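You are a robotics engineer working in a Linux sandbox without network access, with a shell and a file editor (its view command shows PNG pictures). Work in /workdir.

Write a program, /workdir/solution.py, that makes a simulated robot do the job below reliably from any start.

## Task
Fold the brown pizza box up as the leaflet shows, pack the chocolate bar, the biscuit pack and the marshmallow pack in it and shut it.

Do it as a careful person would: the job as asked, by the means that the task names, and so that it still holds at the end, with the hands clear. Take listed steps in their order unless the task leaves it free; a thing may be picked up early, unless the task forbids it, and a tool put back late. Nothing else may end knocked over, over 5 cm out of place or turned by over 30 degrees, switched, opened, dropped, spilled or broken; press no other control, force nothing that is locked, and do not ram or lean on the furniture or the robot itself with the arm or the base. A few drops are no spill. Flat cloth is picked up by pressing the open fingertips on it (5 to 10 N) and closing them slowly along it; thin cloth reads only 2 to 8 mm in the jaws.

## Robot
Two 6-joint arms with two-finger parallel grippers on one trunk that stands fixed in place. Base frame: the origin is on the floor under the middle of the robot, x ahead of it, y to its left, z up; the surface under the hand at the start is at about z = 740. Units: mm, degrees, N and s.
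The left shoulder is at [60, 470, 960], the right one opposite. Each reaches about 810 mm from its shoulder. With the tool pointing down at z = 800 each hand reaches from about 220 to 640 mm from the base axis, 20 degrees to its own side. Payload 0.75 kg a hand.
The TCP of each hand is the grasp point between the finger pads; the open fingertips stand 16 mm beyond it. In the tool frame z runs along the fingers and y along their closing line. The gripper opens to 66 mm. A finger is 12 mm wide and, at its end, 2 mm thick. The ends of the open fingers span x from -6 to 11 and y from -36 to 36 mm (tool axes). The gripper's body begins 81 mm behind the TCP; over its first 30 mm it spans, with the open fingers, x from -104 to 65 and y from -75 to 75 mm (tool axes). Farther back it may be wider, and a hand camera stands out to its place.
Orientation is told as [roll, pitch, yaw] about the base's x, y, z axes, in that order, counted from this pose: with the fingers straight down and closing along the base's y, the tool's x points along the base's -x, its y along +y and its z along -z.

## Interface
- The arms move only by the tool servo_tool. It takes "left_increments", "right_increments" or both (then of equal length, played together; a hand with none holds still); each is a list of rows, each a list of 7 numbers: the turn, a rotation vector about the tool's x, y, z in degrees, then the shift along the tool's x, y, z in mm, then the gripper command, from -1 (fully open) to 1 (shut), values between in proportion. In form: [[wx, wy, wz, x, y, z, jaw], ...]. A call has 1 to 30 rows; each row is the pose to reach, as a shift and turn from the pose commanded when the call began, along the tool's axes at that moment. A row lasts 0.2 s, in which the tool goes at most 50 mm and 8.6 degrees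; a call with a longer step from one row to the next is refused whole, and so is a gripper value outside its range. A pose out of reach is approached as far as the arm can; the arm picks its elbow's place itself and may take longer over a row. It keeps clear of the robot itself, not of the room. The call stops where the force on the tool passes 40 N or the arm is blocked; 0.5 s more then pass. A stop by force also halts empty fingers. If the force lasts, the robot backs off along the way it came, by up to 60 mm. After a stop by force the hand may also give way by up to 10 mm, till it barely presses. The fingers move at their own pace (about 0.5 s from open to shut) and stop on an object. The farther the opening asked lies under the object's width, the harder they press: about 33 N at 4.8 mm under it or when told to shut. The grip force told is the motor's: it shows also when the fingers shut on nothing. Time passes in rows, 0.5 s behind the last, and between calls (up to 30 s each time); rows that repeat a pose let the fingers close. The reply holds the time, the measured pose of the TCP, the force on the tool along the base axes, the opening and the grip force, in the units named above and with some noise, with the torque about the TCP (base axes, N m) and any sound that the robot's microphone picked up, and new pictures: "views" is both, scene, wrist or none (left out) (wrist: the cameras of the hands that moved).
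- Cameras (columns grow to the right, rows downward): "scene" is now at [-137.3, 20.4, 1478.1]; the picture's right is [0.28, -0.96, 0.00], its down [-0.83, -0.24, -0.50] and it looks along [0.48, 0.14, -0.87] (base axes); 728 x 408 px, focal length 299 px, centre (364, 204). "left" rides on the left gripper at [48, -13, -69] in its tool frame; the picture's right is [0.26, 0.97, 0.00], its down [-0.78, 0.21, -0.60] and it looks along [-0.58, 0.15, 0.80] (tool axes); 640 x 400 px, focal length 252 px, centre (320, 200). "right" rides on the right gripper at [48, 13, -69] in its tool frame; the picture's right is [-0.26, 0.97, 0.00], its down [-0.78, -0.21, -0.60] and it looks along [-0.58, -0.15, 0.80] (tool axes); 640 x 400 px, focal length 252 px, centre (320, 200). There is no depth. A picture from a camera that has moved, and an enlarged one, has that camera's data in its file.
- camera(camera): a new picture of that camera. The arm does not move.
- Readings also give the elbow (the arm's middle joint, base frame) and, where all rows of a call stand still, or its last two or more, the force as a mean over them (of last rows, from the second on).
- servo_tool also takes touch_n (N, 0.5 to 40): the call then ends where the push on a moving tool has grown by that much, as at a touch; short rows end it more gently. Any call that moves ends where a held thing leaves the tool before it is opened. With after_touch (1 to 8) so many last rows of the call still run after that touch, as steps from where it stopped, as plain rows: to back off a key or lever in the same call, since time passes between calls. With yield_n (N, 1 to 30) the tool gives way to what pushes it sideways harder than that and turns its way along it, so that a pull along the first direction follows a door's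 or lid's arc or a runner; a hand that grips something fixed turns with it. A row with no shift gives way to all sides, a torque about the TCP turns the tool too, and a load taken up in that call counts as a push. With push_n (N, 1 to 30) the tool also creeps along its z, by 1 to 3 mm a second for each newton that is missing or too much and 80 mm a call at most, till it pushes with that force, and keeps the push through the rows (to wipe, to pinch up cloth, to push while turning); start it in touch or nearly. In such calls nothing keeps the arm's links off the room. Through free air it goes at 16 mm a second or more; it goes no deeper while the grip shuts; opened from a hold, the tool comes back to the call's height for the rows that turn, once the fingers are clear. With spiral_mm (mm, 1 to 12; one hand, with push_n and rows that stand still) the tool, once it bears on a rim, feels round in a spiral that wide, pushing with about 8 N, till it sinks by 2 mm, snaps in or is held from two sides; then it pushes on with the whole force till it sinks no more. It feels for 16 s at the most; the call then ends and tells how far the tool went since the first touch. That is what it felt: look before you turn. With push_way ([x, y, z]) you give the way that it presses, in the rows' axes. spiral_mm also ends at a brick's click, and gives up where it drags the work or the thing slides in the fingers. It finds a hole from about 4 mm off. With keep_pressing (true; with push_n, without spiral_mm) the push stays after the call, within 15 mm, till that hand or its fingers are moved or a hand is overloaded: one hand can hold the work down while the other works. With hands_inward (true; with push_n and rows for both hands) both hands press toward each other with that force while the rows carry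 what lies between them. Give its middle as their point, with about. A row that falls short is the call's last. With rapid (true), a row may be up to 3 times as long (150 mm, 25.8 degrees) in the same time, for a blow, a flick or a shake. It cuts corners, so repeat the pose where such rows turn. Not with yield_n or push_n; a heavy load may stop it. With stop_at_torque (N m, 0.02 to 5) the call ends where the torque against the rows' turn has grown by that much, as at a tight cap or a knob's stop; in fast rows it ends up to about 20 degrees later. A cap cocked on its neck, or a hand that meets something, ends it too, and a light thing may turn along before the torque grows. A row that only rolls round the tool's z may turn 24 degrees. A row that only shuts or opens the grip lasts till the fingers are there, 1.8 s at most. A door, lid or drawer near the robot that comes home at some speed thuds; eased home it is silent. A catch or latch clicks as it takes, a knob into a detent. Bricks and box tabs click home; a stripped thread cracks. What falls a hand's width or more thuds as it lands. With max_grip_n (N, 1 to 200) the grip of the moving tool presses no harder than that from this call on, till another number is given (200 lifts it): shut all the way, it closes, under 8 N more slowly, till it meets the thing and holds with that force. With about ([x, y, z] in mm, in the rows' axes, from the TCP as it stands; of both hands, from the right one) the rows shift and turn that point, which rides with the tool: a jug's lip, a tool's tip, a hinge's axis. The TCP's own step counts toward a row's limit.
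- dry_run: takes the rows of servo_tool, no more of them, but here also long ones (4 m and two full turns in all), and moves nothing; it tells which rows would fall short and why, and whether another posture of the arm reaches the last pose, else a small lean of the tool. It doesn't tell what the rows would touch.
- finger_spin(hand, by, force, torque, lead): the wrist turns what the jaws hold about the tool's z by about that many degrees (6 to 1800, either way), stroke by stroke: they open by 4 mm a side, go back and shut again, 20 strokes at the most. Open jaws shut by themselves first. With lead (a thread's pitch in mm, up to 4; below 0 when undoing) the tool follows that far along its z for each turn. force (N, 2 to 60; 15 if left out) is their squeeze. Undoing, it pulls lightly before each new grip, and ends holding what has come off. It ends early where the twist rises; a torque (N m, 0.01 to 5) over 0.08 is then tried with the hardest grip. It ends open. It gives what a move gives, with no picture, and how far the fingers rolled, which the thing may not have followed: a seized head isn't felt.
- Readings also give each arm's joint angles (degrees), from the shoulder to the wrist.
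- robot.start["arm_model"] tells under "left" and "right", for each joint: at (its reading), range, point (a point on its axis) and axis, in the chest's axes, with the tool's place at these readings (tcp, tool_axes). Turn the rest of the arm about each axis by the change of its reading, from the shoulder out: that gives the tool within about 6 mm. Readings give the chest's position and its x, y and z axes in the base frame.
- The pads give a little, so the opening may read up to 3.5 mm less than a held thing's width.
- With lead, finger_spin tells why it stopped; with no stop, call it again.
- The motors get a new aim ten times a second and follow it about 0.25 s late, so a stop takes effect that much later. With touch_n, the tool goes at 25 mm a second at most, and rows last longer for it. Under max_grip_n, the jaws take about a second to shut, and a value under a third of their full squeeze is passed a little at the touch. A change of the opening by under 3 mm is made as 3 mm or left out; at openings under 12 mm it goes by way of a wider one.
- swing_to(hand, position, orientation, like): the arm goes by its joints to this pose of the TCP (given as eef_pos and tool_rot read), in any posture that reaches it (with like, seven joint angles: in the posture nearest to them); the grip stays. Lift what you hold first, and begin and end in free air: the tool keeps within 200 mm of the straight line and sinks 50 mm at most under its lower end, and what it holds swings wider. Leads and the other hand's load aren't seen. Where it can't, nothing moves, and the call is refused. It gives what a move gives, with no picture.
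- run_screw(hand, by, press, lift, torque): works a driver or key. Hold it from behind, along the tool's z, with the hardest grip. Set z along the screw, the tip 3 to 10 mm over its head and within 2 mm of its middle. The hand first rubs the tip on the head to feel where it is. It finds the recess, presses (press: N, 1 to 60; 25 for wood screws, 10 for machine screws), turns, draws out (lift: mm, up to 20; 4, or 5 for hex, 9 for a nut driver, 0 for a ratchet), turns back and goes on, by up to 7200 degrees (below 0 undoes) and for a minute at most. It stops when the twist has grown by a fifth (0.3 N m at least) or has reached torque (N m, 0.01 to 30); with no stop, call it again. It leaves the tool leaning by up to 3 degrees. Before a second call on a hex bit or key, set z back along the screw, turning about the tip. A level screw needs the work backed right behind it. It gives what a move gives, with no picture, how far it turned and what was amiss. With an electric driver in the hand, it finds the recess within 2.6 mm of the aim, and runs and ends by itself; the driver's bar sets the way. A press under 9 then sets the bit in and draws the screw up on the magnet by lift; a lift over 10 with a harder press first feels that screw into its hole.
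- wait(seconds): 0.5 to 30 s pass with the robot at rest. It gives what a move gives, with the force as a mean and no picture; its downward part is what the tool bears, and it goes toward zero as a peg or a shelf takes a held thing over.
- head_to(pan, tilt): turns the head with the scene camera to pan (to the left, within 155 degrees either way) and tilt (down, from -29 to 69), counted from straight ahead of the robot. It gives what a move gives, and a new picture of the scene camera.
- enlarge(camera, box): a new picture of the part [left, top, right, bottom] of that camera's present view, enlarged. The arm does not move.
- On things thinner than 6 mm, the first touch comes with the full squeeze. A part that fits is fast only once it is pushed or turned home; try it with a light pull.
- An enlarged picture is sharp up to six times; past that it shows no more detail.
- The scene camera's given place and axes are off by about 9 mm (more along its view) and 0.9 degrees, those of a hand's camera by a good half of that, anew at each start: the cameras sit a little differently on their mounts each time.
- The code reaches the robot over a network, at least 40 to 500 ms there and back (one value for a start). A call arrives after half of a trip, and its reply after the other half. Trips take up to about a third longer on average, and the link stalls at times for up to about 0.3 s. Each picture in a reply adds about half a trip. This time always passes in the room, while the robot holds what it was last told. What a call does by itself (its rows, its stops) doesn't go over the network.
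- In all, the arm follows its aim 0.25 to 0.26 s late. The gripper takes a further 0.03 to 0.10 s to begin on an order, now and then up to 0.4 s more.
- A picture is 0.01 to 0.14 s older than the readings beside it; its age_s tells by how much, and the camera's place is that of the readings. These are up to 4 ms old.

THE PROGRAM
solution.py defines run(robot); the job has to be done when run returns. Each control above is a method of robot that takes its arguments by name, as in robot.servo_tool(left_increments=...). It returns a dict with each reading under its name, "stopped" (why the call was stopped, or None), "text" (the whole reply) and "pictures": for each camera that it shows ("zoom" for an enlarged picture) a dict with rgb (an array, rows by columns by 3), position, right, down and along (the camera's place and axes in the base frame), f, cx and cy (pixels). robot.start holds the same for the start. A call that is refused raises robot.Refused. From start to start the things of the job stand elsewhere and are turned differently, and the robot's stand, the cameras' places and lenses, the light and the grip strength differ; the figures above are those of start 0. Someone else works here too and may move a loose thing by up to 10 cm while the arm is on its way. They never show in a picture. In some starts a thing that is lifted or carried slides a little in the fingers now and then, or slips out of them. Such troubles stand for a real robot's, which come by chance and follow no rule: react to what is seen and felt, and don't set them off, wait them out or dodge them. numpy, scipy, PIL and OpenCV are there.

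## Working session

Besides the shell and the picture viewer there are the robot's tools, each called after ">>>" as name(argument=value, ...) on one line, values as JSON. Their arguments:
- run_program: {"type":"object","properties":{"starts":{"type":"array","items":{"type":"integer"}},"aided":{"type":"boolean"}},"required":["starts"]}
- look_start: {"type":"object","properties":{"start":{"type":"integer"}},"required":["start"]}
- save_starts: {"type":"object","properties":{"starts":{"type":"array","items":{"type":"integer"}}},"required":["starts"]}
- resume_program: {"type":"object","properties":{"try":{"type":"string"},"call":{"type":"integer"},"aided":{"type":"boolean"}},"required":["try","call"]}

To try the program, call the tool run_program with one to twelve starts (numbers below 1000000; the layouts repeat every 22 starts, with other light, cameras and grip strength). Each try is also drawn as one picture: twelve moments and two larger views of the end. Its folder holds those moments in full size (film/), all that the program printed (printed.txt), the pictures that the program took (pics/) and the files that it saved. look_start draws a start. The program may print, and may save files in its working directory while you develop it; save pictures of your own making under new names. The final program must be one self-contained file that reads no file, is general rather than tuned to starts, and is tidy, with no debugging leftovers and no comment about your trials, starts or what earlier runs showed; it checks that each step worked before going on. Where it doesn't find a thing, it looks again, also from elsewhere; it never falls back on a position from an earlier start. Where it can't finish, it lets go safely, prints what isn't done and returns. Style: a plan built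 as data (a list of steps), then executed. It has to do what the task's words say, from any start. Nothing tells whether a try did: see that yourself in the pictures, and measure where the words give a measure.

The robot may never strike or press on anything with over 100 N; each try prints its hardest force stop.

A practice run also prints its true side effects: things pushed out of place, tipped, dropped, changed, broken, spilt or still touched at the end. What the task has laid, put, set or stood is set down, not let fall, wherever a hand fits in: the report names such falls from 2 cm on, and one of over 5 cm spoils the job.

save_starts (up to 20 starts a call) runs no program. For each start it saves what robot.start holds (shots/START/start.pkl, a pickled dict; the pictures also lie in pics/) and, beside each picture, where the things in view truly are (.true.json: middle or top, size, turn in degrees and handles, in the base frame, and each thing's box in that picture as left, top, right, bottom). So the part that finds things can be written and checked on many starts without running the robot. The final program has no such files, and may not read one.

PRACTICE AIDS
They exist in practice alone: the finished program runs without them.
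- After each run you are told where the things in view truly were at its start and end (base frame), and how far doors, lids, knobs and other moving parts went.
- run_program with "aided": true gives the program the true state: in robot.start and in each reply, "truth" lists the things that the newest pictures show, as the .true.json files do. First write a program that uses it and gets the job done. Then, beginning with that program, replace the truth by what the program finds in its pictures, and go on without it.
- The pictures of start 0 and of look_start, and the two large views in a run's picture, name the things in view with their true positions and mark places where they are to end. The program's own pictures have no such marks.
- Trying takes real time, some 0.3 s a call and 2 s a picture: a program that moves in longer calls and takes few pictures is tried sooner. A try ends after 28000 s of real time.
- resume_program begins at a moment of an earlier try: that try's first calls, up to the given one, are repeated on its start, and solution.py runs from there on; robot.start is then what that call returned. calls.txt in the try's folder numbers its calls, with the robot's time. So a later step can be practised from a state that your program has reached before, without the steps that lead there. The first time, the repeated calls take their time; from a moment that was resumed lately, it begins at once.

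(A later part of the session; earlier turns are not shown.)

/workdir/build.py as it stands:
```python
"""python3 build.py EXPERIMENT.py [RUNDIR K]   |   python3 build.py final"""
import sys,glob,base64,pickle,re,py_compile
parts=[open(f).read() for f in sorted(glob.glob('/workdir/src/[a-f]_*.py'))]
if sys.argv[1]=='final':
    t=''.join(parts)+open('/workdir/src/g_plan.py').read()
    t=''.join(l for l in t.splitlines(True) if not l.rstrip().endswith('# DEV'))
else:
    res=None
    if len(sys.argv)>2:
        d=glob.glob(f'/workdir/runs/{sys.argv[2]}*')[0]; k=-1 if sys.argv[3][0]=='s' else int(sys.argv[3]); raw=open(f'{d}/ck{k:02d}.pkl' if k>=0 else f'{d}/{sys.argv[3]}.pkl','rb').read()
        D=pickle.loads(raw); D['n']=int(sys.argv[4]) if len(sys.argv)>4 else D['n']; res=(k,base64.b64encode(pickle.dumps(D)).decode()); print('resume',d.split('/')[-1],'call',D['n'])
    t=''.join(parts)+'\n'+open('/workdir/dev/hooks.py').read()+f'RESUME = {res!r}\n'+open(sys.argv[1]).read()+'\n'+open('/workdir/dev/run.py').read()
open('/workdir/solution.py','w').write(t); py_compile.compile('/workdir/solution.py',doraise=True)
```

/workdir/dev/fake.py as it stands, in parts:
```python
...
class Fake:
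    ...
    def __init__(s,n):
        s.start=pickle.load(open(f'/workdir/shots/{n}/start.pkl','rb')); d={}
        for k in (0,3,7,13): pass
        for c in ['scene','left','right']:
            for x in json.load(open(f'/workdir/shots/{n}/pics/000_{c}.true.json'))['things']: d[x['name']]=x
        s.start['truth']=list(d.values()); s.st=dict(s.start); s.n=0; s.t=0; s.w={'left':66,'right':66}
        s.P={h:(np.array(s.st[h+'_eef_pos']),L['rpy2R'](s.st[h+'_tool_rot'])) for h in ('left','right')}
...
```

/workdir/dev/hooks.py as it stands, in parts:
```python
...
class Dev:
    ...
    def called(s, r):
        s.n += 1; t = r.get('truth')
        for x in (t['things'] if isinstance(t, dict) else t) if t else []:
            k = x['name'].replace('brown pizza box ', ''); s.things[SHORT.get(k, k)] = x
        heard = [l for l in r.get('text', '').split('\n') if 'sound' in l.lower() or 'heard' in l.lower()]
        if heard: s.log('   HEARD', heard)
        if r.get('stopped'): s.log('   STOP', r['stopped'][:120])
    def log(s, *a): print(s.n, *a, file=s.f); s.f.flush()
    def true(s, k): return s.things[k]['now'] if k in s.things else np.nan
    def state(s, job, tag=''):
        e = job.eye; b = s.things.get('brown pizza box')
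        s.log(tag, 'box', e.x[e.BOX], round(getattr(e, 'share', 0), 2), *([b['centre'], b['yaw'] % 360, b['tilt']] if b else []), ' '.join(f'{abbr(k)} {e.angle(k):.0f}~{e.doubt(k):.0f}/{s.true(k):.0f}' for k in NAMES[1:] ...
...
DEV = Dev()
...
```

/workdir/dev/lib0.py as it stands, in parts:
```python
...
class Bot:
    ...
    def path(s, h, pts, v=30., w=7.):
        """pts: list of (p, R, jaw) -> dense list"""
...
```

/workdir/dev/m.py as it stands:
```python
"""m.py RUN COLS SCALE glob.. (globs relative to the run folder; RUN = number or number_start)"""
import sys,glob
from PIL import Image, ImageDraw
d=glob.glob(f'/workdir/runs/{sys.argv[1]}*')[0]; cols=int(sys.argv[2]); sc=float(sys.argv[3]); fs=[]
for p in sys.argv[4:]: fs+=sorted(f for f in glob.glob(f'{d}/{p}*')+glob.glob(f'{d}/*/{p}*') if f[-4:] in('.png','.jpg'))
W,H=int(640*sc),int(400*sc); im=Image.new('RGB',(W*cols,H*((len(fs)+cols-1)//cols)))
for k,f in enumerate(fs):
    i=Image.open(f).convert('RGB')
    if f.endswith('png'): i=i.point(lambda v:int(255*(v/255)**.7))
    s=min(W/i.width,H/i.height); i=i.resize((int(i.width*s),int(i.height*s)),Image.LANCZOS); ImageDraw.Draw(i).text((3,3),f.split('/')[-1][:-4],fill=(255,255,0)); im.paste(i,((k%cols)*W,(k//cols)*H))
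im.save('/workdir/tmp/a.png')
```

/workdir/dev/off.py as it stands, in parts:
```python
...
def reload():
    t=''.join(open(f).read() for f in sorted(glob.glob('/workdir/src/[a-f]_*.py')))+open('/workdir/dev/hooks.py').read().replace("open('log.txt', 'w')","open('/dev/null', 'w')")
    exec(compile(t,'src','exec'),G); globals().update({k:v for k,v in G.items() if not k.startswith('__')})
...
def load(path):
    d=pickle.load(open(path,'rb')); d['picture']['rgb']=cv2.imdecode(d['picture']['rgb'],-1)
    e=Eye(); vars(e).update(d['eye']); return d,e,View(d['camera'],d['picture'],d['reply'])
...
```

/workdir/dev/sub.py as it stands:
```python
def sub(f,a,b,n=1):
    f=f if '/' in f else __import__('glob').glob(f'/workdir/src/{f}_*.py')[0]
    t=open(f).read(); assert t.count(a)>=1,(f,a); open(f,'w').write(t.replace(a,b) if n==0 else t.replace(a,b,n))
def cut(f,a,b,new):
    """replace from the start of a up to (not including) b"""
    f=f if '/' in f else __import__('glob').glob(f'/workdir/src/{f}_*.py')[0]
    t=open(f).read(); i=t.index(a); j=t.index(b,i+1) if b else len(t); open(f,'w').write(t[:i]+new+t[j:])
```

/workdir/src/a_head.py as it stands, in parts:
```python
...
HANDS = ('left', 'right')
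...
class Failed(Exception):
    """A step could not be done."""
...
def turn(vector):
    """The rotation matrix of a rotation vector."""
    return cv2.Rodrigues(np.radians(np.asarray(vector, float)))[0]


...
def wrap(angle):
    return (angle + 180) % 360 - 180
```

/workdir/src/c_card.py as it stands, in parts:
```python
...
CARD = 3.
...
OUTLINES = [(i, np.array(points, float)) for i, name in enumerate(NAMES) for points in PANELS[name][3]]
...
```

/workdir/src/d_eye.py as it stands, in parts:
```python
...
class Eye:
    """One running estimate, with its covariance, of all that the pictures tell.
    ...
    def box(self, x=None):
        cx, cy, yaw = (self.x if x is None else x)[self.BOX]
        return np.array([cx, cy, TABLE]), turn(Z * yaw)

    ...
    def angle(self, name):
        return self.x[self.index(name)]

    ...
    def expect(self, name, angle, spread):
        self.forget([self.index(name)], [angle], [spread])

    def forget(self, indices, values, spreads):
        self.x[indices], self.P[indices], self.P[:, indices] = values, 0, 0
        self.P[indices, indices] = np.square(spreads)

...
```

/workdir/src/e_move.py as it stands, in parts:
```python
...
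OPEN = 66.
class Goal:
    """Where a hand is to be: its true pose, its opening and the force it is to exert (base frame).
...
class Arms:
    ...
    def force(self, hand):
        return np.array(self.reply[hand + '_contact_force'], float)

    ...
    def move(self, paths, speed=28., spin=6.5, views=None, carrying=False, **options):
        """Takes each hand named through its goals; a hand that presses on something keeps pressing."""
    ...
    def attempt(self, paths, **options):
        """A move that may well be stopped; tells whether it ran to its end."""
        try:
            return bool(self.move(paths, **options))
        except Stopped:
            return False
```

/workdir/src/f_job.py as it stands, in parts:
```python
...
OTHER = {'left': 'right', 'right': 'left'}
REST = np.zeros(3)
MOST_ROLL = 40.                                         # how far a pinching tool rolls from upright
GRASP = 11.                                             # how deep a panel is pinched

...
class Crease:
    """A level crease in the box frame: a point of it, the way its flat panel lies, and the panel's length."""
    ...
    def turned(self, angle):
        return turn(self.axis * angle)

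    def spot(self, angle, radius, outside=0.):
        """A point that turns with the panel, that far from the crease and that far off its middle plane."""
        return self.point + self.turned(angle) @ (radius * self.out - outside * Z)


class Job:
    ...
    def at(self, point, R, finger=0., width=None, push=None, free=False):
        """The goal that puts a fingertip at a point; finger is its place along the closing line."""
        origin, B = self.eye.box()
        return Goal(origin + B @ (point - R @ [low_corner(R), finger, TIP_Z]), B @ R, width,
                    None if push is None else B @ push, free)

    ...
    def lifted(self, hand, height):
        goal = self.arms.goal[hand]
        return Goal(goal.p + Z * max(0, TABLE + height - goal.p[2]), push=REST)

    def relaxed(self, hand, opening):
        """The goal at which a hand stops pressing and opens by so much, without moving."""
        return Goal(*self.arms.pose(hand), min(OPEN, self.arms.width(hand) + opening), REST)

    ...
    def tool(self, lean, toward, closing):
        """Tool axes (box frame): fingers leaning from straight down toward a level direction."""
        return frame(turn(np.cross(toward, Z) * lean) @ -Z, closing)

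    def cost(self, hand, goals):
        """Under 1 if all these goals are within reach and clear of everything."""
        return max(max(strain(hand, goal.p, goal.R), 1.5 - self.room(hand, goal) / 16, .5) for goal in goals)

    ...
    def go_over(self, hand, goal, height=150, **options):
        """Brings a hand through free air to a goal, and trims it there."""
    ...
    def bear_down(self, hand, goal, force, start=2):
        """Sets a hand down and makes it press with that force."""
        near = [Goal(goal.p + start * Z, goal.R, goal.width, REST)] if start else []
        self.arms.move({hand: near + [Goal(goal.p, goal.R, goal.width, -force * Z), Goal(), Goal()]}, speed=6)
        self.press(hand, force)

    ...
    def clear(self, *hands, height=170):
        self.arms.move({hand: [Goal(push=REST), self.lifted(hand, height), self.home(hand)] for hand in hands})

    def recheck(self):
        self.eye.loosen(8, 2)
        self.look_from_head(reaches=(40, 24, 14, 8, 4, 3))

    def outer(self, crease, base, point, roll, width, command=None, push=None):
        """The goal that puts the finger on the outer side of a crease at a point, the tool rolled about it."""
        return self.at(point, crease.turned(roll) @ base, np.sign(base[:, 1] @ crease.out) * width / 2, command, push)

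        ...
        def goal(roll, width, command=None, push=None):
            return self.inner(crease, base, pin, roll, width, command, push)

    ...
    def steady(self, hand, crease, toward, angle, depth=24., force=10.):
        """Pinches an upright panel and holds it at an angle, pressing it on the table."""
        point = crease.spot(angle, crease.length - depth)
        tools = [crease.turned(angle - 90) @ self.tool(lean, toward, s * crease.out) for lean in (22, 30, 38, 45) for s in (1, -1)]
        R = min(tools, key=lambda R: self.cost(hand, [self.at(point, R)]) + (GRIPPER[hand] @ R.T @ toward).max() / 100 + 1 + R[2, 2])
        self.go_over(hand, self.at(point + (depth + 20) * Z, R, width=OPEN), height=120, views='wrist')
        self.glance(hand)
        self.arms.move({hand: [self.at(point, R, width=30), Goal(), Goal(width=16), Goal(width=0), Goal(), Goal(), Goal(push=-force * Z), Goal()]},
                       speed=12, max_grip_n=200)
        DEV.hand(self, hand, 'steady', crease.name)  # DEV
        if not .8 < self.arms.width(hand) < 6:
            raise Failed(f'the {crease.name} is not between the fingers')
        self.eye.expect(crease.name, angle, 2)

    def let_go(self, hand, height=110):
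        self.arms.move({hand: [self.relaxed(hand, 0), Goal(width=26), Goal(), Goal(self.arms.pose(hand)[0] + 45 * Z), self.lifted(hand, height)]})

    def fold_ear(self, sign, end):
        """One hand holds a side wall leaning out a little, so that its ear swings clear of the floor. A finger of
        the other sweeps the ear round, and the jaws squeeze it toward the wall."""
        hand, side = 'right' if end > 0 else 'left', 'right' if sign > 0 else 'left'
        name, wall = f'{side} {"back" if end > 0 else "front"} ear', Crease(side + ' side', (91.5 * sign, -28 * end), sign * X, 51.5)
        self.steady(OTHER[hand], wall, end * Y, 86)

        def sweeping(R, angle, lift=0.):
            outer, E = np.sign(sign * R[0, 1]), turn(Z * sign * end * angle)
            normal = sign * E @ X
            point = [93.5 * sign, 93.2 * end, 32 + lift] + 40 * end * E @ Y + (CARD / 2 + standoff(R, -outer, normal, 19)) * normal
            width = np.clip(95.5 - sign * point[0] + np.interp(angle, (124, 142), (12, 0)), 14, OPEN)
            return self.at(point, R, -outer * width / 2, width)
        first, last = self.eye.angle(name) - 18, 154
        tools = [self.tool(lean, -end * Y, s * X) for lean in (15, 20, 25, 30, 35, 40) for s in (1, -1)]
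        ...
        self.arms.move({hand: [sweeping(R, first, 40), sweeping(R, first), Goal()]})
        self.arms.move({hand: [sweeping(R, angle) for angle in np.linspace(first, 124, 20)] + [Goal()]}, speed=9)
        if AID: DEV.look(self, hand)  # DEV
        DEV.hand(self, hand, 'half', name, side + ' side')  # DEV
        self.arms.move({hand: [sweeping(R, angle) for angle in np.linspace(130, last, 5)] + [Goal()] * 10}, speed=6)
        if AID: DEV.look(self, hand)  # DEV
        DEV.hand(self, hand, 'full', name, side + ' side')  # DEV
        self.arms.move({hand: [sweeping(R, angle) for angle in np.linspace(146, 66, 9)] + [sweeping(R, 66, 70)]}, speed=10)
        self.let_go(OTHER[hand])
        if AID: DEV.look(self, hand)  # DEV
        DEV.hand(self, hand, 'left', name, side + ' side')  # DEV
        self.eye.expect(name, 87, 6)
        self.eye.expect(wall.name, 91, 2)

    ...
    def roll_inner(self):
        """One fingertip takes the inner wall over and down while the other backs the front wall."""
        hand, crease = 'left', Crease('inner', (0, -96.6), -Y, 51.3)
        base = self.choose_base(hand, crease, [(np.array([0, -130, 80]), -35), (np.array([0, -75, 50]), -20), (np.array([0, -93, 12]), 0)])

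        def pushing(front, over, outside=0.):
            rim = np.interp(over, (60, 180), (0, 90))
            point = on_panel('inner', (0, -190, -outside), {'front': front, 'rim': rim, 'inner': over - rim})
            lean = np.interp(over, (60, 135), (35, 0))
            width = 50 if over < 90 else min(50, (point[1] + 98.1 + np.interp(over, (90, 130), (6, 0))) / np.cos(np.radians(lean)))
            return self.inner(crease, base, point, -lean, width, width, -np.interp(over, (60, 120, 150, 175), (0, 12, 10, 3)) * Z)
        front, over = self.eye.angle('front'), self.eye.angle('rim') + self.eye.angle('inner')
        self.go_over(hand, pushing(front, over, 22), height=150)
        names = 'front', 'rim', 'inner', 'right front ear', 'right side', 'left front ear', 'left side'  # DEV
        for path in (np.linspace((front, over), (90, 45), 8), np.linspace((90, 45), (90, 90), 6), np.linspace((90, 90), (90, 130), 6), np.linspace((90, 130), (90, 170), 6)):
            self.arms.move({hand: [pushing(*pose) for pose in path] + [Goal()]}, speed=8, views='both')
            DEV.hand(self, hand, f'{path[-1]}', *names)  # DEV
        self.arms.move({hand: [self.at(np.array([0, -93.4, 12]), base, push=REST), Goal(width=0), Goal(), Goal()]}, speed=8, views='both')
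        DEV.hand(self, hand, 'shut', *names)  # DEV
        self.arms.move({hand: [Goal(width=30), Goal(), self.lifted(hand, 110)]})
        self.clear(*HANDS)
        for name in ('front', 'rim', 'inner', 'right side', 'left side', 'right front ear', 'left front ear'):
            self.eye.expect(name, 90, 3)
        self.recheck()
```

```bash
cd /workdir; ls runs | tail -8; ./L 053 200 | tail -60; ls runs/053*/ ; ls start0 start0/pics
```

```text
046_start14
047_start14
048_start14
049_start14
050_start14
051_start14
052_start14
053_start14
93 == 4 front ears
95 steady r [93 28 27] [91 28 28] F [-2 -3 1] w 1.8 g 32.3 rs 85.9
99 half l [105 -83 64] [49 -83 64] F [4 -6 0] w 55.6 g 0.2 rfe -42.1 rs 85.8
101 full l [93 -60 64] [65 -60 64] F [3 -6 0] w 27.2 g 0.0 rfe -42.1 rs 85.8
104 left l [103 -129 132] [61 -129 132] F [0 1 -2] w 42.2 g 0.1 rfe -42.0 rs 86.0
106 steady r [-95 24 32] [-97 24 32] F [-5 -3 4] w 1.8 g 32.1 ls 86.7
111 half l [-108 -84 37] [-54 -84 37] F [2 -2 1] w 54.0 g 0.2 lfe 121.2 ls 86.7
113 full l [-96 -63 38] [-69 -63 38] F [2 -5 1] w 26.3 g 0.2 lfe 152.0 ls 86.6
116 left l [-107 -123 106] [-64 -124 106] F [-2 2 -1] w 43.8 g 0.2 lfe 84.5 ls 86.8
118 ck4 box [371.7 -70.5 181.5] 0.91 [370.0, -67.0, 742.0] 182.0 0 rs 86~0/86 rfe -42~0/-42 rbe -42~0/-42 ls 87~0/87 lfe 85~0/84 lbe -43~0/-43
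118 == 5 back ears
120 steady l [94 -30 30] [92 -30 30] F [-2 6 6] w 1.8 g 32.0 rs 86.3
124 half r [105 84 33] [49 84 33] F [2 3 0] w 55.9 g 0.1 rbe 118.9 rs 86.4
126 full r [93 61 33] [65 61 33] F [3 3 1] w 27.6 g 0.4 rbe 152.0 rs 86.6
129 left r [105 126 104] [63 126 105] F [-1 -1 -2] w 41.9 g 0.1 rbe 84.4 rs 86.0
132 steady l [-97 -28 30] [-95 -28 30] F [0 2 6] w 1.8 g 32.1 ls 85.9
136 half r [-55 85 35] [-110 85 35] F [5 3 0] w 55.5 g 0.0 lbe 123.7 ls 86.4
138 full r [-72 60 35] [-99 60 35] F [1 1 1] w 27.6 g 0.2 lbe 157.5 ls 86.3
139 STOP stopped in row 16 (right hand): the held thing left the tool; the commanded pose is now the measured one
142 left r [-65 130 103] [-107 130 103] F [-4 -2 -2] w 41.7 g 0.1 lbe 87.4 ls 85.0
144 ck5 box [366.8 -69.6 182.7] 0.92 [366.0, -66.0, 742.0] 183.0 0 rs 86~0/86 rfe -42~0/-42 rbe 84~0/84 ls 85~0/85 lfe 84~0/84 lbe 87~0/87
144 == 6 front
144 hold [0. -0.6 -0.8] [0. -0.8 0.6] 44.56146821887529
148 hold r [35 127 0] [-31 127 0] F [-4 -4 18] w 65.7 g 0.0
150 rest 0 l [-1 -210 25] [-1 -144 25] F [0 0 2] w 65.7 g 0.0 inner 0.0
157 seat -1.8 -37 l [1 -209 -1] [1 -144 2] F [-3 3 21] w 65.9 g 0.5 inner 0.0
158 closed 59.2 l [2 -203 -1] [1 -144 2] F [0 0 21] w 59.5 g 7.3 inner 0.0
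160 rolled 48.0 l [3 -188 36] [2 -145 3] F [8 -14 25] w 54.3 g 9.2 inner 34.0
161 rest 12 l [-1 -209 22] [-1 -143 22] F [-2 5 -3] w 65.9 g 0.0 inner 11.6
164 seat 0.0 -33 l [1 -210 1] [-1 -144 2] F [-2 2 20] w 65.8 g 0.1 inner 11.6
165 closed 58.4 l [1 -201 1] [0 -145 2] F [-1 1 17] w 56.0 g 10.5 inner 11.5
167 rolled 57.0 l [2 -188 33] [1 -148 3] F [8 -14 22] w 50.4 g 10.6 inner 47.9
168 rest 20 l [0 -210 23] [0 -144 23] F [-2 4 -3] w 65.7 g 0.1 inner 20.1
169 pinched l [-4 -155 40] [-4 -153 40] F [1 -4 3] w 2.0 g 32.1 inner 71.3
170 up l [-2 -84 94] [-2 -82 94] F [5 -14 1] w 2.1 g 31.7 front 90.7 rim -0.4 inner 17.3 rfe -55.2 rs 80.2
171 left l [0 -97 133] [0 -49 133] F [2 -6 0] w 47.8 g 0.1 front 48.7 rim 0.2 inner 34.8 rfe -55.2 rs 79.6
171 ck6 box [367.2 -71.2 182.6] 0.84 [367.0, -69.0, 742.0] 182.0 0 front 50~8/49 inner 32~8/35 rs 86~0/80 rfe -42~0/-55 rbe 84~0/84 ls 85~0/85 lfe 84~0/84 lbe 87~0/87
171 == 7 inner
174 [90. 45.] l [-1 -73 86] [-1 -115 57] F [3 -5 1] w 50.7 g 0.0 front 86.0 rim 4.3 inner 46.2 rfe -44.4 rs 79.6 lfe 89.0 ls 84.9
175 [90. 90.] l [-1 -60 63] [-1 -105 45] F [3 -4 3] w 48.0 g 0.9 front 88.1 rim 11.2 inner 78.0 rfe -49.6 rs 79.3 lfe 89.3 ls 84.9
176 [90. 130.] l [2 -63 33] [2 -98 31] F [3 -5 1] w 35.8 g 1.6 front 88.8 rim 9.8 inner 123.0 rfe -48.8 rs 78.7 lfe 89.4 ls 85.9
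177 [90. 170.] l [2 -77 30] [2 -95 30] F [5 -6 12] w 18.7 g 15.9 front 90.5 rim 27.4 inner 127.7 rfe -49.7 rs 77.8 lfe 89.9 ls 86.9
178 shut l [2 -86 25] [2 -95 25] F [5 -8 21] w 8.8 g 31.6 front 90.7 rim 51.2 inner 125.6 rfe -49.7 rs 77.7 lfe 90.0 ls 87.5
182 ck7 box [368.2 -72.6 182. ] 0.9 [367.0, -69.0, 742.0] 182.0 0 front 52~0/52 rim 26~0/26 inner 73~0/73 rs 78~0/78 rfe -43~0/-43 rbe 84~0/84 ls 88~0/88 lfe 86~0/86 lbe 87~0/87
calls.txt
ck04.pkl
ck05.pkl
ck06.pkl
ck07.pkl
film
film.png
fit094_right.jpg
fit096_left.jpg
fit105_right.jpg
fit108_left.jpg
fit118_scene.jpg
fit119_left.jpg
fit121_right.jpg
fit131_left.jpg
fit133_right.jpg
fit144_scene.jpg
fit150_left.jpg
fit161_left.jpg
fit168_left.jpg
fit182_scene.jpg
log.txt
pics
printed.txt
s095.pkl
s099.pkl
s101.pkl
s104.pkl
s106.pkl
s111.pkl
s113.pkl
s116.pkl
s120.pkl
s124.pkl
s126.pkl
s129.pkl
s132.pkl
s136.pkl
s138.pkl
s142.pkl
s148.pkl
s150.pkl
s157.pkl
s158.pkl
s160.pkl
s161.pkl
s164.pkl
s165.pkl
s167.pkl
s168.pkl
s169.pkl
s170.pkl
s171.pkl
s174.pkl
s175.pkl
s176.pkl
s177.pkl
s178.pkl
solution.py
v094_right.pkl
v096_left.pkl
v105_right.pkl
v108_left.pkl
v118_scene.pkl
v119_left.pkl
v121_right.pkl
v131_left.pkl
v133_right.pkl
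v144_scene.pkl
v150_left.pkl
v161_left.pkl
v168_left.pkl
v182_scene.pkl
start0:
pics

start0/pics:
000_left.json
000_left.png
000_right.json
000_right.png
000_scene.json
000_scene.png
```

View /workdir/start0/pics/000_scene.png

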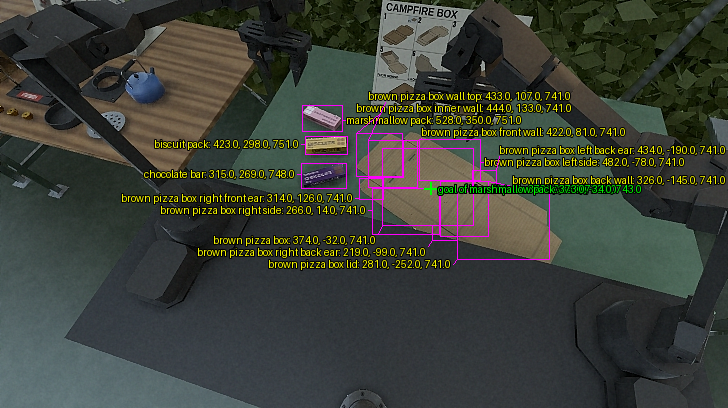

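```bash
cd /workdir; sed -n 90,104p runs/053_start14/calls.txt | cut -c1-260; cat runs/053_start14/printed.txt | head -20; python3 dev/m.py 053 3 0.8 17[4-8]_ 
```

```text
90 191.7 s servo_tool
91 196.4 s servo_tool
92 196.6 s enlarge
93 196.9 s camera
94 202.9 s servo_tool
95 207.0 s servo_tool
96 211.3 s servo_tool
97 213.0 s servo_tool
98 217.9 s servo_tool
99 218.1 s camera
100 221.9 s servo_tool
101 222.1 s camera
102 226.0 s servo_tool
103 228.3 s servo_tool
104 228.5 s camera
```

View /workdir/tmp/a.png

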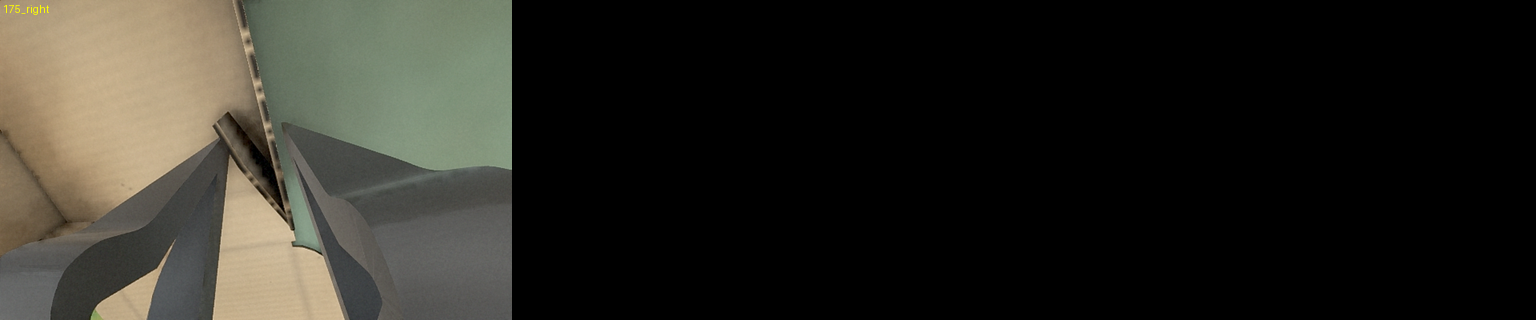

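```bash
cd /workdir; ls runs/053_start14/pics | grep png | tail -24 | tr '\n' ' '; ls runs/053_start14/film
```

```text
208_left.png 208_right.png 209_left.png 209_right.png 210_left.png 210_right.png 212_left.png 212_right.png 215_left.png 215_right.png 215_scene.png 216_left.png 216_right.png 216_scene.png 217_left.png 217_right.png 217_scene.png 218_left.png 218_right.png 218_scene.png 219_left.png 219_right.png 219_scene.png 223_zoom.png 00_196s.png
01_211s.png
02_226s.png
03_255s.png
04_289s.png
05_326s.png
06_346s.png
07_384s.png
08_427s.png
09_431s.png
10_434s.png
11_448s.png
```

```bash
cd /workdir; python3 dev/m.py 053 3 0.8 216_left 217_left 218_left 219_left 219_right 223_zoom
```

```text
(no output)
```

View /workdir/tmp/a.png

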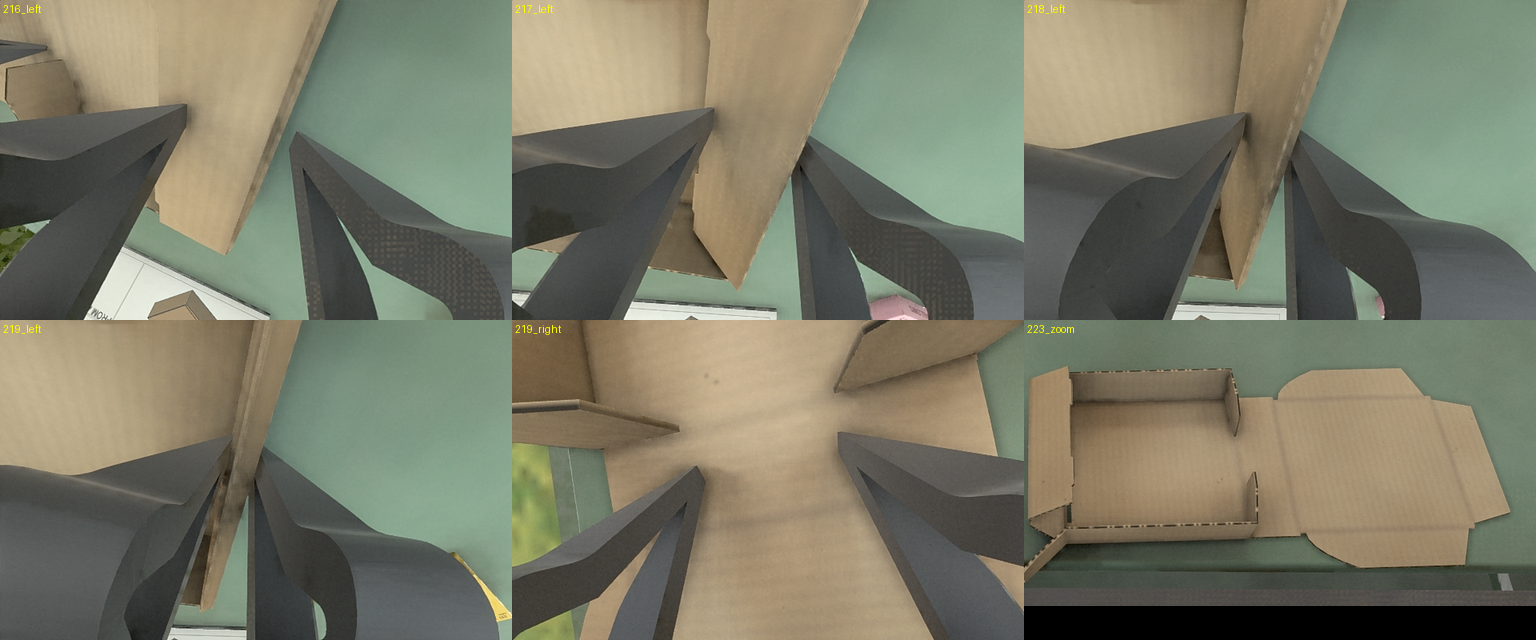

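```bash
cd /workdir; for d in runs/026_* runs/019_* runs/028_*; do echo $d $(stat -c %y $d/calls.txt | cut -c12-19) $(ls -tr $d | head -1) $(stat -c %y $d/$(ls -tr $d | head -1)| cut -c12-19) $(tail -1 $d/calls.txt); done
cat > /tmp/lay.py <<'E'
import json,numpy as np,sys,cv2
sys.path.insert(0,'/workdir/dev')
from off import *
S=np.zeros((4*300,6*330,3),np.uint8)+255
for n in range(22):
    d={}
    for c in ['scene','left','right']:
        for x in json.load(open(f'/workdir/shots/{n}/pics/000_{c}.true.json'))['things']: d[x['name']]=x
    b=d['brown pizza box']
    if n==0: print({k:{a:v for a,v in x.items() if a!='box'} for k,x in d.items() if 'pizza box ' not in k})
    im=np.zeros((300,330,3),np.uint8)+255
    def px(P): return np.int32(np.c_[(480-P[:,1])/3,(950-P[:,0])/3])
    for pose,col in (((b['centre'][0],b['centre'][1],b['yaw']),(150,100,40)),((405,-55,182),(0,160,255))):
        for i,P in OUTLINES: cv2.polylines(im,[px(P@turn(Z*pose[2])[:2,:2].T+pose[:2])],True,col,1)
    for k,x in d.items():
        if 'pizza box' in k: continue
        c=x.get('centre') or x.get('top'); s=x['size']; P=np.array([[1,1],[1,-1],[-1,-1],[-1,1]])*np.array(s[:2])/2
        cv2.polylines(im,[px(P@turn(Z*x.get('yaw',0))[:2,:2].T+c[:2])],True,(255,0,0) if 'pack' in k or 'bar' in k else (0,0,0),1)
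    cv2.putText(im,str(n),(4,16),0,.6,(0,0,0)); cv2.rectangle(im,(0,0),(329,299),(200,200,200))
    S[n//6*300:n//6*300+300,n%6*330:n%6*330+330]=im
cv2.imwrite('/workdir/tmp/a.png',S[:,:,::-1])
E
python3 /tmp/lay.py | cut -c1-1500
```

```text
runs/026_start16 00:00:00 film.png 00:00:00 39 160.1 s servo_tool
runs/026_start4 00:00:00 film.png 00:00:00 37 148.7 s servo_tool
runs/019_start3 00:00:00 film.png 00:00:00 112 171.3 s wait
runs/019_start8 00:00:00 film.png 00:00:00 112 144.8 s wait
runs/028_start4 00:00:00 film.png 00:00:00 61 148.8 s servo_tool
{'brown pizza box': {'name': 'brown pizza box', 'centre': [374.0, -32.0, 741.0], 'size': [183.0, 193.0, 3.0], 'yaw': 157.0, 'tilt': 0, 'foot_top_z': [740.0, 743.0]}, 'chocolate bar': {'name': 'chocolate bar', 'centre': [315.0, 269.0, 748.0], 'size': [125.0, 40.0, 17.0], 'yaw': -56.0, 'tilt': 0, 'foot_top_z': [740.0, 757.0]}, 'biscuit pack': {'name': 'biscuit pack', 'centre': [423.0, 298.0, 751.0], 'size': [125.0, 42.0, 22.0], 'yaw': -69.0, 'tilt': 0, 'foot_top_z': [740.0, 762.0]}, 'marshmallow pack': {'name': 'marshmallow pack', 'centre': [528.0, 350.0, 751.0], 'size': [125.0, 44.0, 22.0], 'yaw': 77.0, 'tilt': 0, 'foot_top_z': [740.0, 762.0]}}
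```

View /workdir/tmp/a.png

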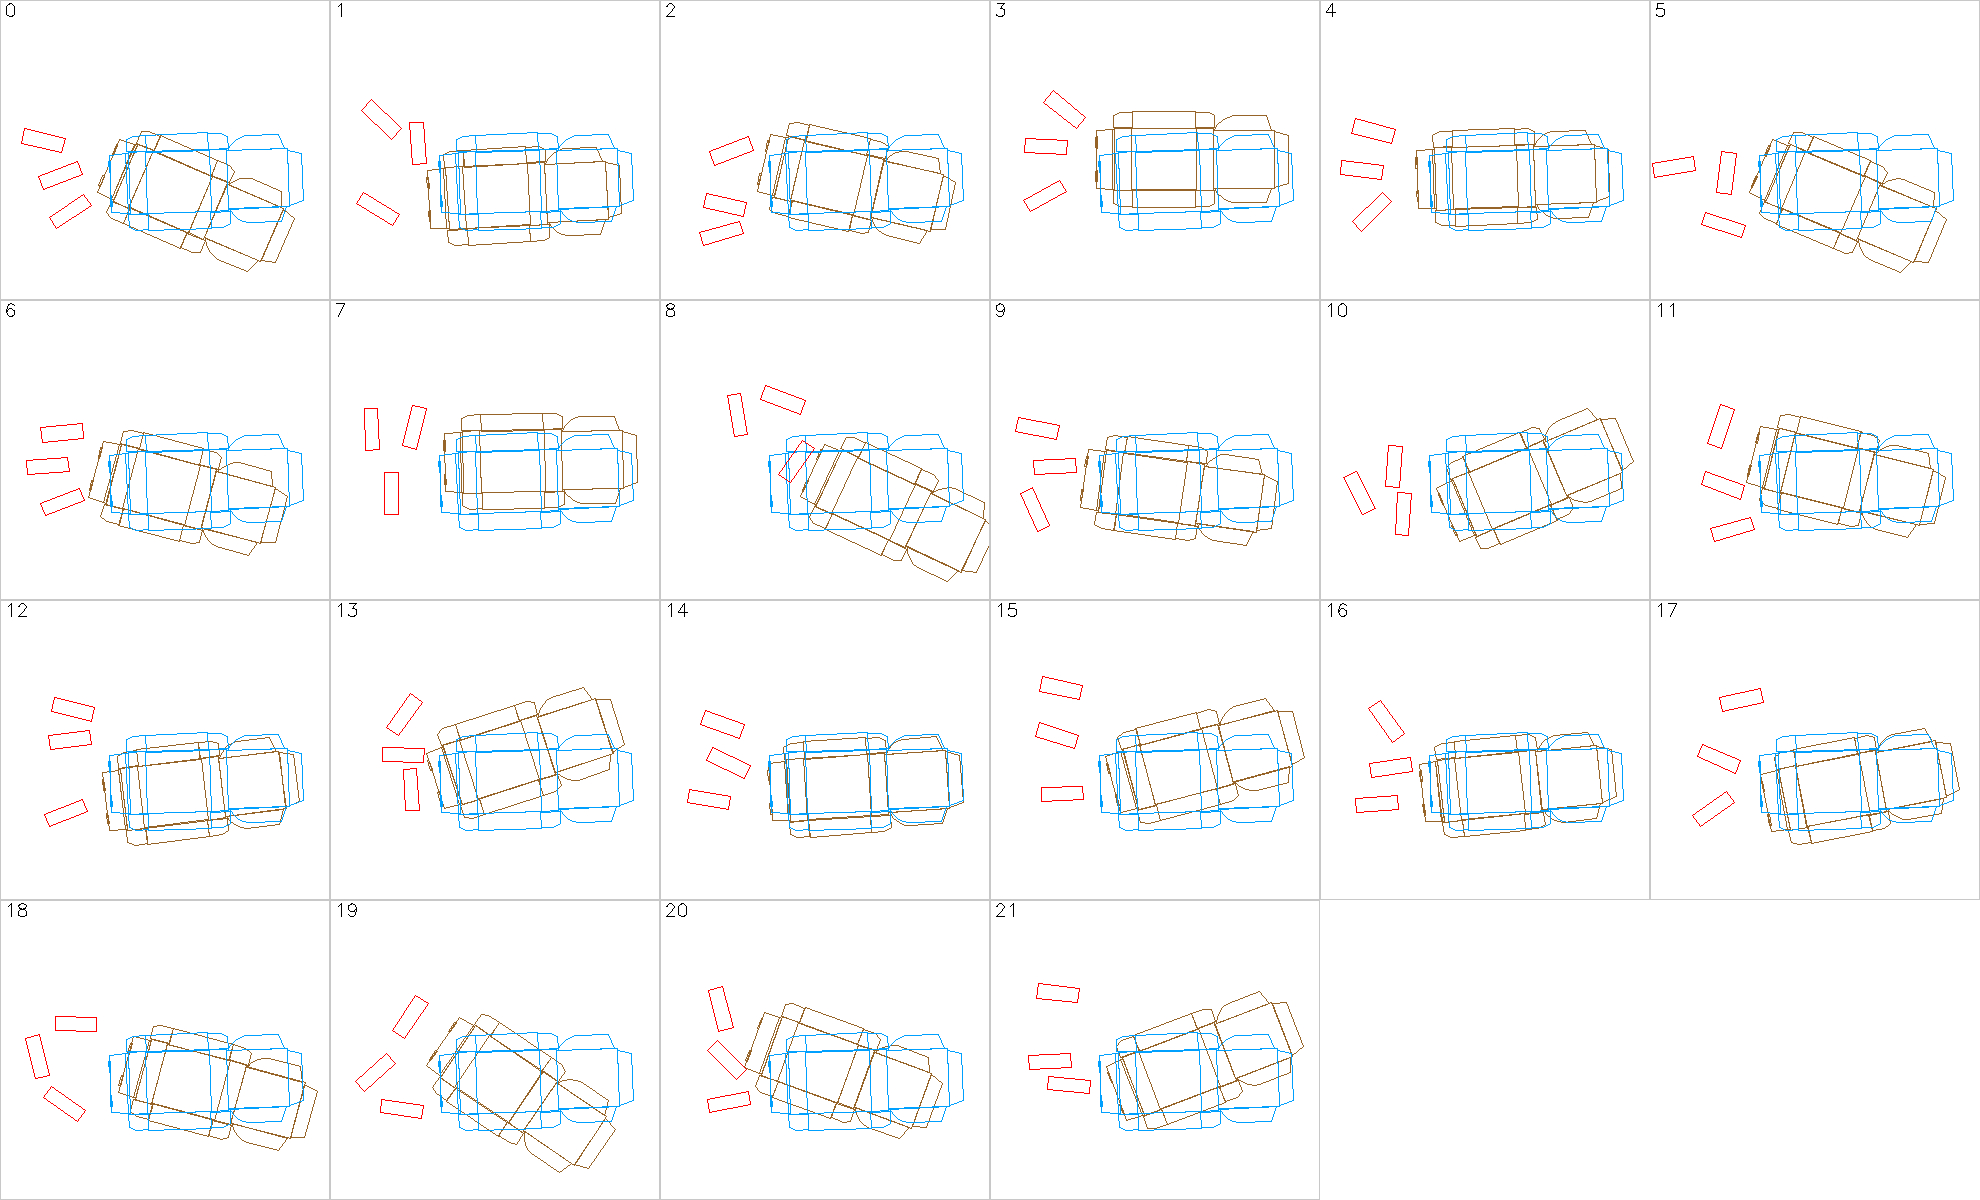

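View /workdir/shots/8/pics/000_scene.png

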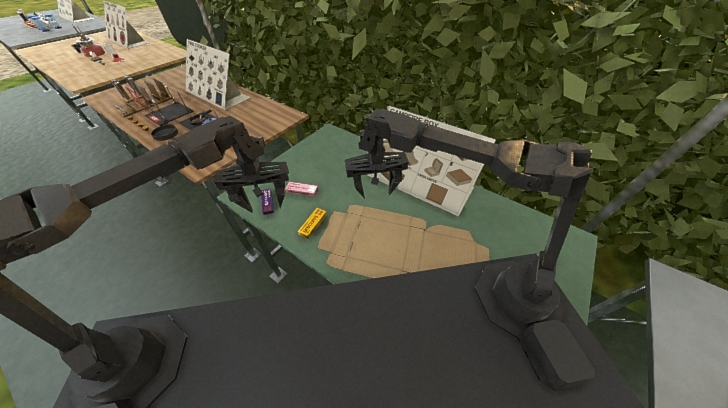

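```bash
cd /workdir
cat > /tmp/ed.py <<'E'
import sys; sys.path.insert(0,'/workdir/dev')
from sub import *
sub('f','''GRASP = 11. ''','''STATION = np.array([408., -55, 181])                    # where both arms reach all of the box: x, y, yaw
GRASP = 11. ''')
sub('f','''    def outer(self, crease''','''    def drag(self, station):
        """Slides the box to a place on the table, with two fingertips pressed on its floor."""
        arms, hand, point = self.arms, 'right', np.array([0, 30, CARD])
        for _ in range(4):
            now = self.eye.x[Eye.BOX].copy()
            way = np.r_[station[:2] - now[:2], wrap(station[2] - now[2])]
            if np.linalg.norm(way[:2]) < 9 and abs(way[2]) < 3:
                return

            def along(goal, u):
                origin, T = self.eye.box()[0], turn(Z * way[2] * u)
                return Goal(origin + u * np.r_[way[:2], 0] + T @ (goal.p - origin), T @ goal.R)
            tools = [self.tool(lean, -Y, turn(Z * a) @ X) for lean in (0, 10, 20) for a in (0, 180)]
            R = min(tools, key=lambda R: 1 + R[2, 2] + self.cost(hand, [along(self.at(point, R), u) for u in (0, 1)]))
            self.go_over(hand, self.at(point + 15 * Z, R, width=OPEN))
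            self.bear_down(hand, self.at(point, R), 10)
            DEV.hand(self, hand, 'drag')  # DEV
            start, (p, _) = arms.goal[hand], arms.pose(hand)
            if not arms.attempt({hand: [along(start, u) for u in (.25, .5, .75, 1)] + [Goal(), Goal()]}, speed=7, spin=2):
                DEV.log('drag stopped')  # DEV
            DEV.log('dragged', way, arms.pose(hand)[0] - along(Goal(p, start.R), 1).p, arms.force(hand))  # DEV
            moved = arms.pose(hand)[0] - along(Goal(p, start.R), 1).p
            arms.move({hand: [self.relaxed(hand, 0), Goal(), self.lifted(hand, 60)]})
            self.eye.forget(Eye.BOX, now + way + np.r_[moved[:2], 0], [3, 3, 2])
            self.clear(hand)
            self.recheck()
            DEV.state(self, 'dragged')  # DEV
        raise Failed('the box could not be brought within reach')

    def outer(self, crease''')
sub('f','''        self.let_go(OTHER[hand])
''','''        self.arms.move({OTHER[hand]: [held(91.5), Goal()]})
        self.let_go(OTHER[hand])
''')
sub('f','''        self.steady(OTHER[hand], wall, end * Y, 86)
''','''        held = self.steady(OTHER[hand], wall, end * Y, 86)
''')
sub('f','''        self.eye.expect(crease.name, angle, 2)

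''','''        self.eye.expect(crease.name, angle, 2)
        return lambda other: self.at(crease.spot(other, crease.length - depth), crease.turned(other - angle) @ R)

''')
sub('f','''angle, pressing it on the table."""''','''angle, pressing it on the table; gives the goal for any angle."""''')
cut('f','''        for path in (np.linspace((front, over), (90, 45), 8)''','''        self.arms.move({hand: [Goal(width=30), Goal(), self.lifted(hand, 110)]})''','''        path = np.r_[np.linspace((front, over), (90, 45), 8), np.linspace((90, 45), (90, 135), 12)]
        self.arms.move({hand: [pushing(*pose) for pose in path] + [Goal()]}, speed=8, views='wrist')
        DEV.hand(self, hand, 'over', *names)  # DEV
        for width, z in ((36, 10), (26, 7), (17, 7), (0, 7)):
            self.arms.move({hand: [self.outer(crease, base, np.array([0, -98.1, z]), 0, max(width, 10), width, -4 * Z), Goal(), Goal(), Goal()]}, speed=6, views='wrist')
            DEV.hand(self, hand, f'w {width}', *names)  # DEV
        for push in (14, 24, 34):
            self.arms.move({hand: [Goal(push=-push * Z), Goal(), Goal(), Goal()]}, views='wrist')
            DEV.hand(self, hand, f'push {push}', *names)  # DEV
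        self.arms.move({hand: [Goal(push=REST)]})
''')
E
python3 /tmp/ed.py
cat > dev/x7.py <<'E'
def fix(job):
    job.drag(STATION)
    job.fold_ear(1, -1)
    w = Crease('left side', (-91.5, -28), -X, 51.5)
    held = job.steady('left', w, Y, 91.5); job.let_go('left'); job.clear(*HANDS); job.recheck()
PLAN = [('fix', fix, ()), ('front', Job.raise_front, ()), ('inner', Job.roll_inner, ())]
E
cat dev/run.py; python3 build.py dev/x7.py 053 s142 144 >/dev/null; python3 - <<'E'
import pickle,shutil
shutil.copy('/workdir/runs/053_start14/ck05.pkl','/workdir/runs/053_start14/s144.pkl')
E
python3 build.py dev/x7.py 053 s144
```

```text
def run(robot):
    DEV.fake = robot.fake_box if type(robot).__name__ == 'Fake' else False; DEV.n = -1; DEV.called(robot.start)
    job = Job(robot); first = 0
    if RESUME and not DEV.fake:
        first = RESUME[0] + 1; DEV.load(job, RESUME[1]); job.overview = View('scene', job.arms.call('camera', camera='scene')['pictures']['scene'], job.arms.reply)
    try:
        for k, (what, step, args) in list(enumerate(PLAN))[first:]:
            DEV.log('==', k, what); step(job, *args); DEV.state(job, f'ck{k}'); DEV.save(job, k)
    except Exception:
        e = traceback.format_exc(); DEV.log(' '.join(re.findall(r'line \d+, in \w+', e)), e.strip().split('\n')[-1][:200]); print('EXC', e.strip().split('\n')[-1][:80]); [DEV.hand(job, h, 'exc') for h in HANDS]
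resume 053_start14 call 144
```

>>> resume_program(try="053_start14", call=144, aided=true)

```text
start 14: the program ran to its end; ended at 547 s after 77 calls; force stops 1, the hardest at 40 N; side effects: treat box is still touched; treat box front is still touched; treat box inner is still touched; treat box back is still touched; picture: runs/054_start14/film.png
truly, at the start (base frame, mm): brown pizza box middle [388.0, -53.0, 741.0], turned -176.0 degrees; chocolate bar middle [351.0, 333.0, 748.0], turned -100.0 degrees; brown pizza box inside top [388.0, -54.0, 743.0], turned -176.0 degrees; biscuit pack middle [461.0, 275.0, 751.0], turned -115.0 degrees; marshmallow pack middle [577.0, 292.0, 751.0], turned 71.0 degrees; brown pizza box right side middle [271.0, -61.0, 741.0], turned to 0.0 degrees (shut 90.0, open 0.0); brown pizza box right back ear middle [280.0, -183.0, 741.0], turned to 0.0 degrees (shut 90.0, open 0.0); brown pizza box right front ear middle [262.0, 61.0, 741.0], turned to -0.0 degrees (shut 90.0, open 0.0); brown pizza box front wall middle [379.0, 69.0, 741.0], turned to -0.0 degrees (shut 90.0, open 0.0); brown pizza box back wall middle [397.0, -174.0, 741.0], turned to -0.0 degrees (shut 90.0, open 0.0); brown pizza box wall top middle [376.0, 98.0, 741.0], turned to -0.0 degrees (shut 90.0, open 0.0); brown pizza box inner wall middle [374.0, 127.0, 741.0], turned to 0.0 degrees (shut 90.0, open 0.0); brown pizza box left side middle [505.0, -44.0, 741.0], turned to 0.0 degrees (shut 90.0, open 0.0); brown pizza box right lid wing middle [299.0, -303.0, 741.0], turned to 0.0 degrees (shut 90.0, open 0.0); brown pizza box left back ear middle [514.0, -165.0, 741.0], turned to 0.0 degrees (shut 90.0, open 0.0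); brown pizza box left front ear middle [495.0, 78.0, 741.0], turned to -0.0 degrees (shut 90.0, open 0.0)
truly, at the end (base frame, mm): brown pizza box middle [384.0, -44.0, 761.0], turned -177.0 degrees; chocolate bar middle [351.0, 333.0, 748.0], turned -100.0 degrees; brown pizza box inside top [384.0, -46.0, 762.0], turned -177.0 degrees; biscuit pack middle [461.0, 275.0, 751.0], turned -115.0 degrees; marshmallow pack middle [577.0, 292.0, 751.0], turned 71.0 degrees; brown pizza box back wall middle [391.0, -165.0, 743.0], turned to 6.1 degrees (shut 90.0, open 0.0); brown pizza box front wall middle [379.0, 48.0, 802.0], turned to 87.5 degrees (shut 90.0, open 0.0); brown pizza box inner wall middle [380.0, 29.0, 813.0], turned to 132.9 degrees (shut 90.0, open 0.0); brown pizza box wall top middle [379.0, 44.0, 831.0], turned to 4.5 degrees (shut 90.0, open 0.0); brown pizza box right front ear middle [317.0, 40.0, 801.0], turned to 89.5 degrees (shut 90.0, open 0.0); brown pizza box left front ear middle [441.0, 47.0, 801.0], turned to 89.5 degrees (shut 90.0, open 0.0); brown pizza box right back ear middle [327.0, -147.0, 770.0], turned to 84.1 degrees (shut 90.0, open 0.0); brown pizza box left back ear middle [452.0, -138.0, 770.0], turned to 87.1 degrees (shut 90.0, open 0.0); brown pizza box lid middle [398.0, -282.0, 741.0], turned to 3.4 degrees (shut 90.0, open 0.0); brown pizza box right side middle [293.0, -54.0, 786.0], turned to 90.0 degrees (shut 90.0, open 0.0); brown pizza box left side middle [475.0, -43.0, 786.0], turned to 90.0 degrees (shut 90.0, open 0.0)
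truly, parts that move: brown pizza box right side turns from 90 (shut) to 0 (open) degrees: 0 at the start, 0 to 95.6 on the way, 90 at the end; brown pizza box right back ear turns from 90 (shut) to 0 (open) degrees: 0 at the start, -42.4 to 152 on the way, 84.1 at the end; brown pizza box right front ear turns from 90 (shut) to 0 (open) degrees: -0 at the start, -42.1 to 151.2 on the way, 89.5 at the end; brown pizza box front wall turns from 90 (shut) to 0 (open) degrees: -0 at the start, -0.1 to 90.5 on the way, 87.5 at the end; brown pizza box back wall turns from 90 (shut) to 0 (open) degrees: -0 at the start, -2.2 to 6.3 on the way, 6.1 at the end; brown pizza box wall top turns from 90 (shut) to 0 (open) degrees: -0 at the start, -1.7 to 12.8 on the way, 4.5 at the end; brown pizza box inner wall turns from 90 (shut) to 0 (open) degrees: 0 at the start, 0 to 133.8 on the way, 132.9 at the end; brown pizza box left side turns from 90 (shut) to 0 (open) degrees: 0 at the start, 0 to 93.9 on the way, 90 at the end
EXC <run_path>.Stopped: a move was stopped: stopped in row 6 (left hand): the force
```

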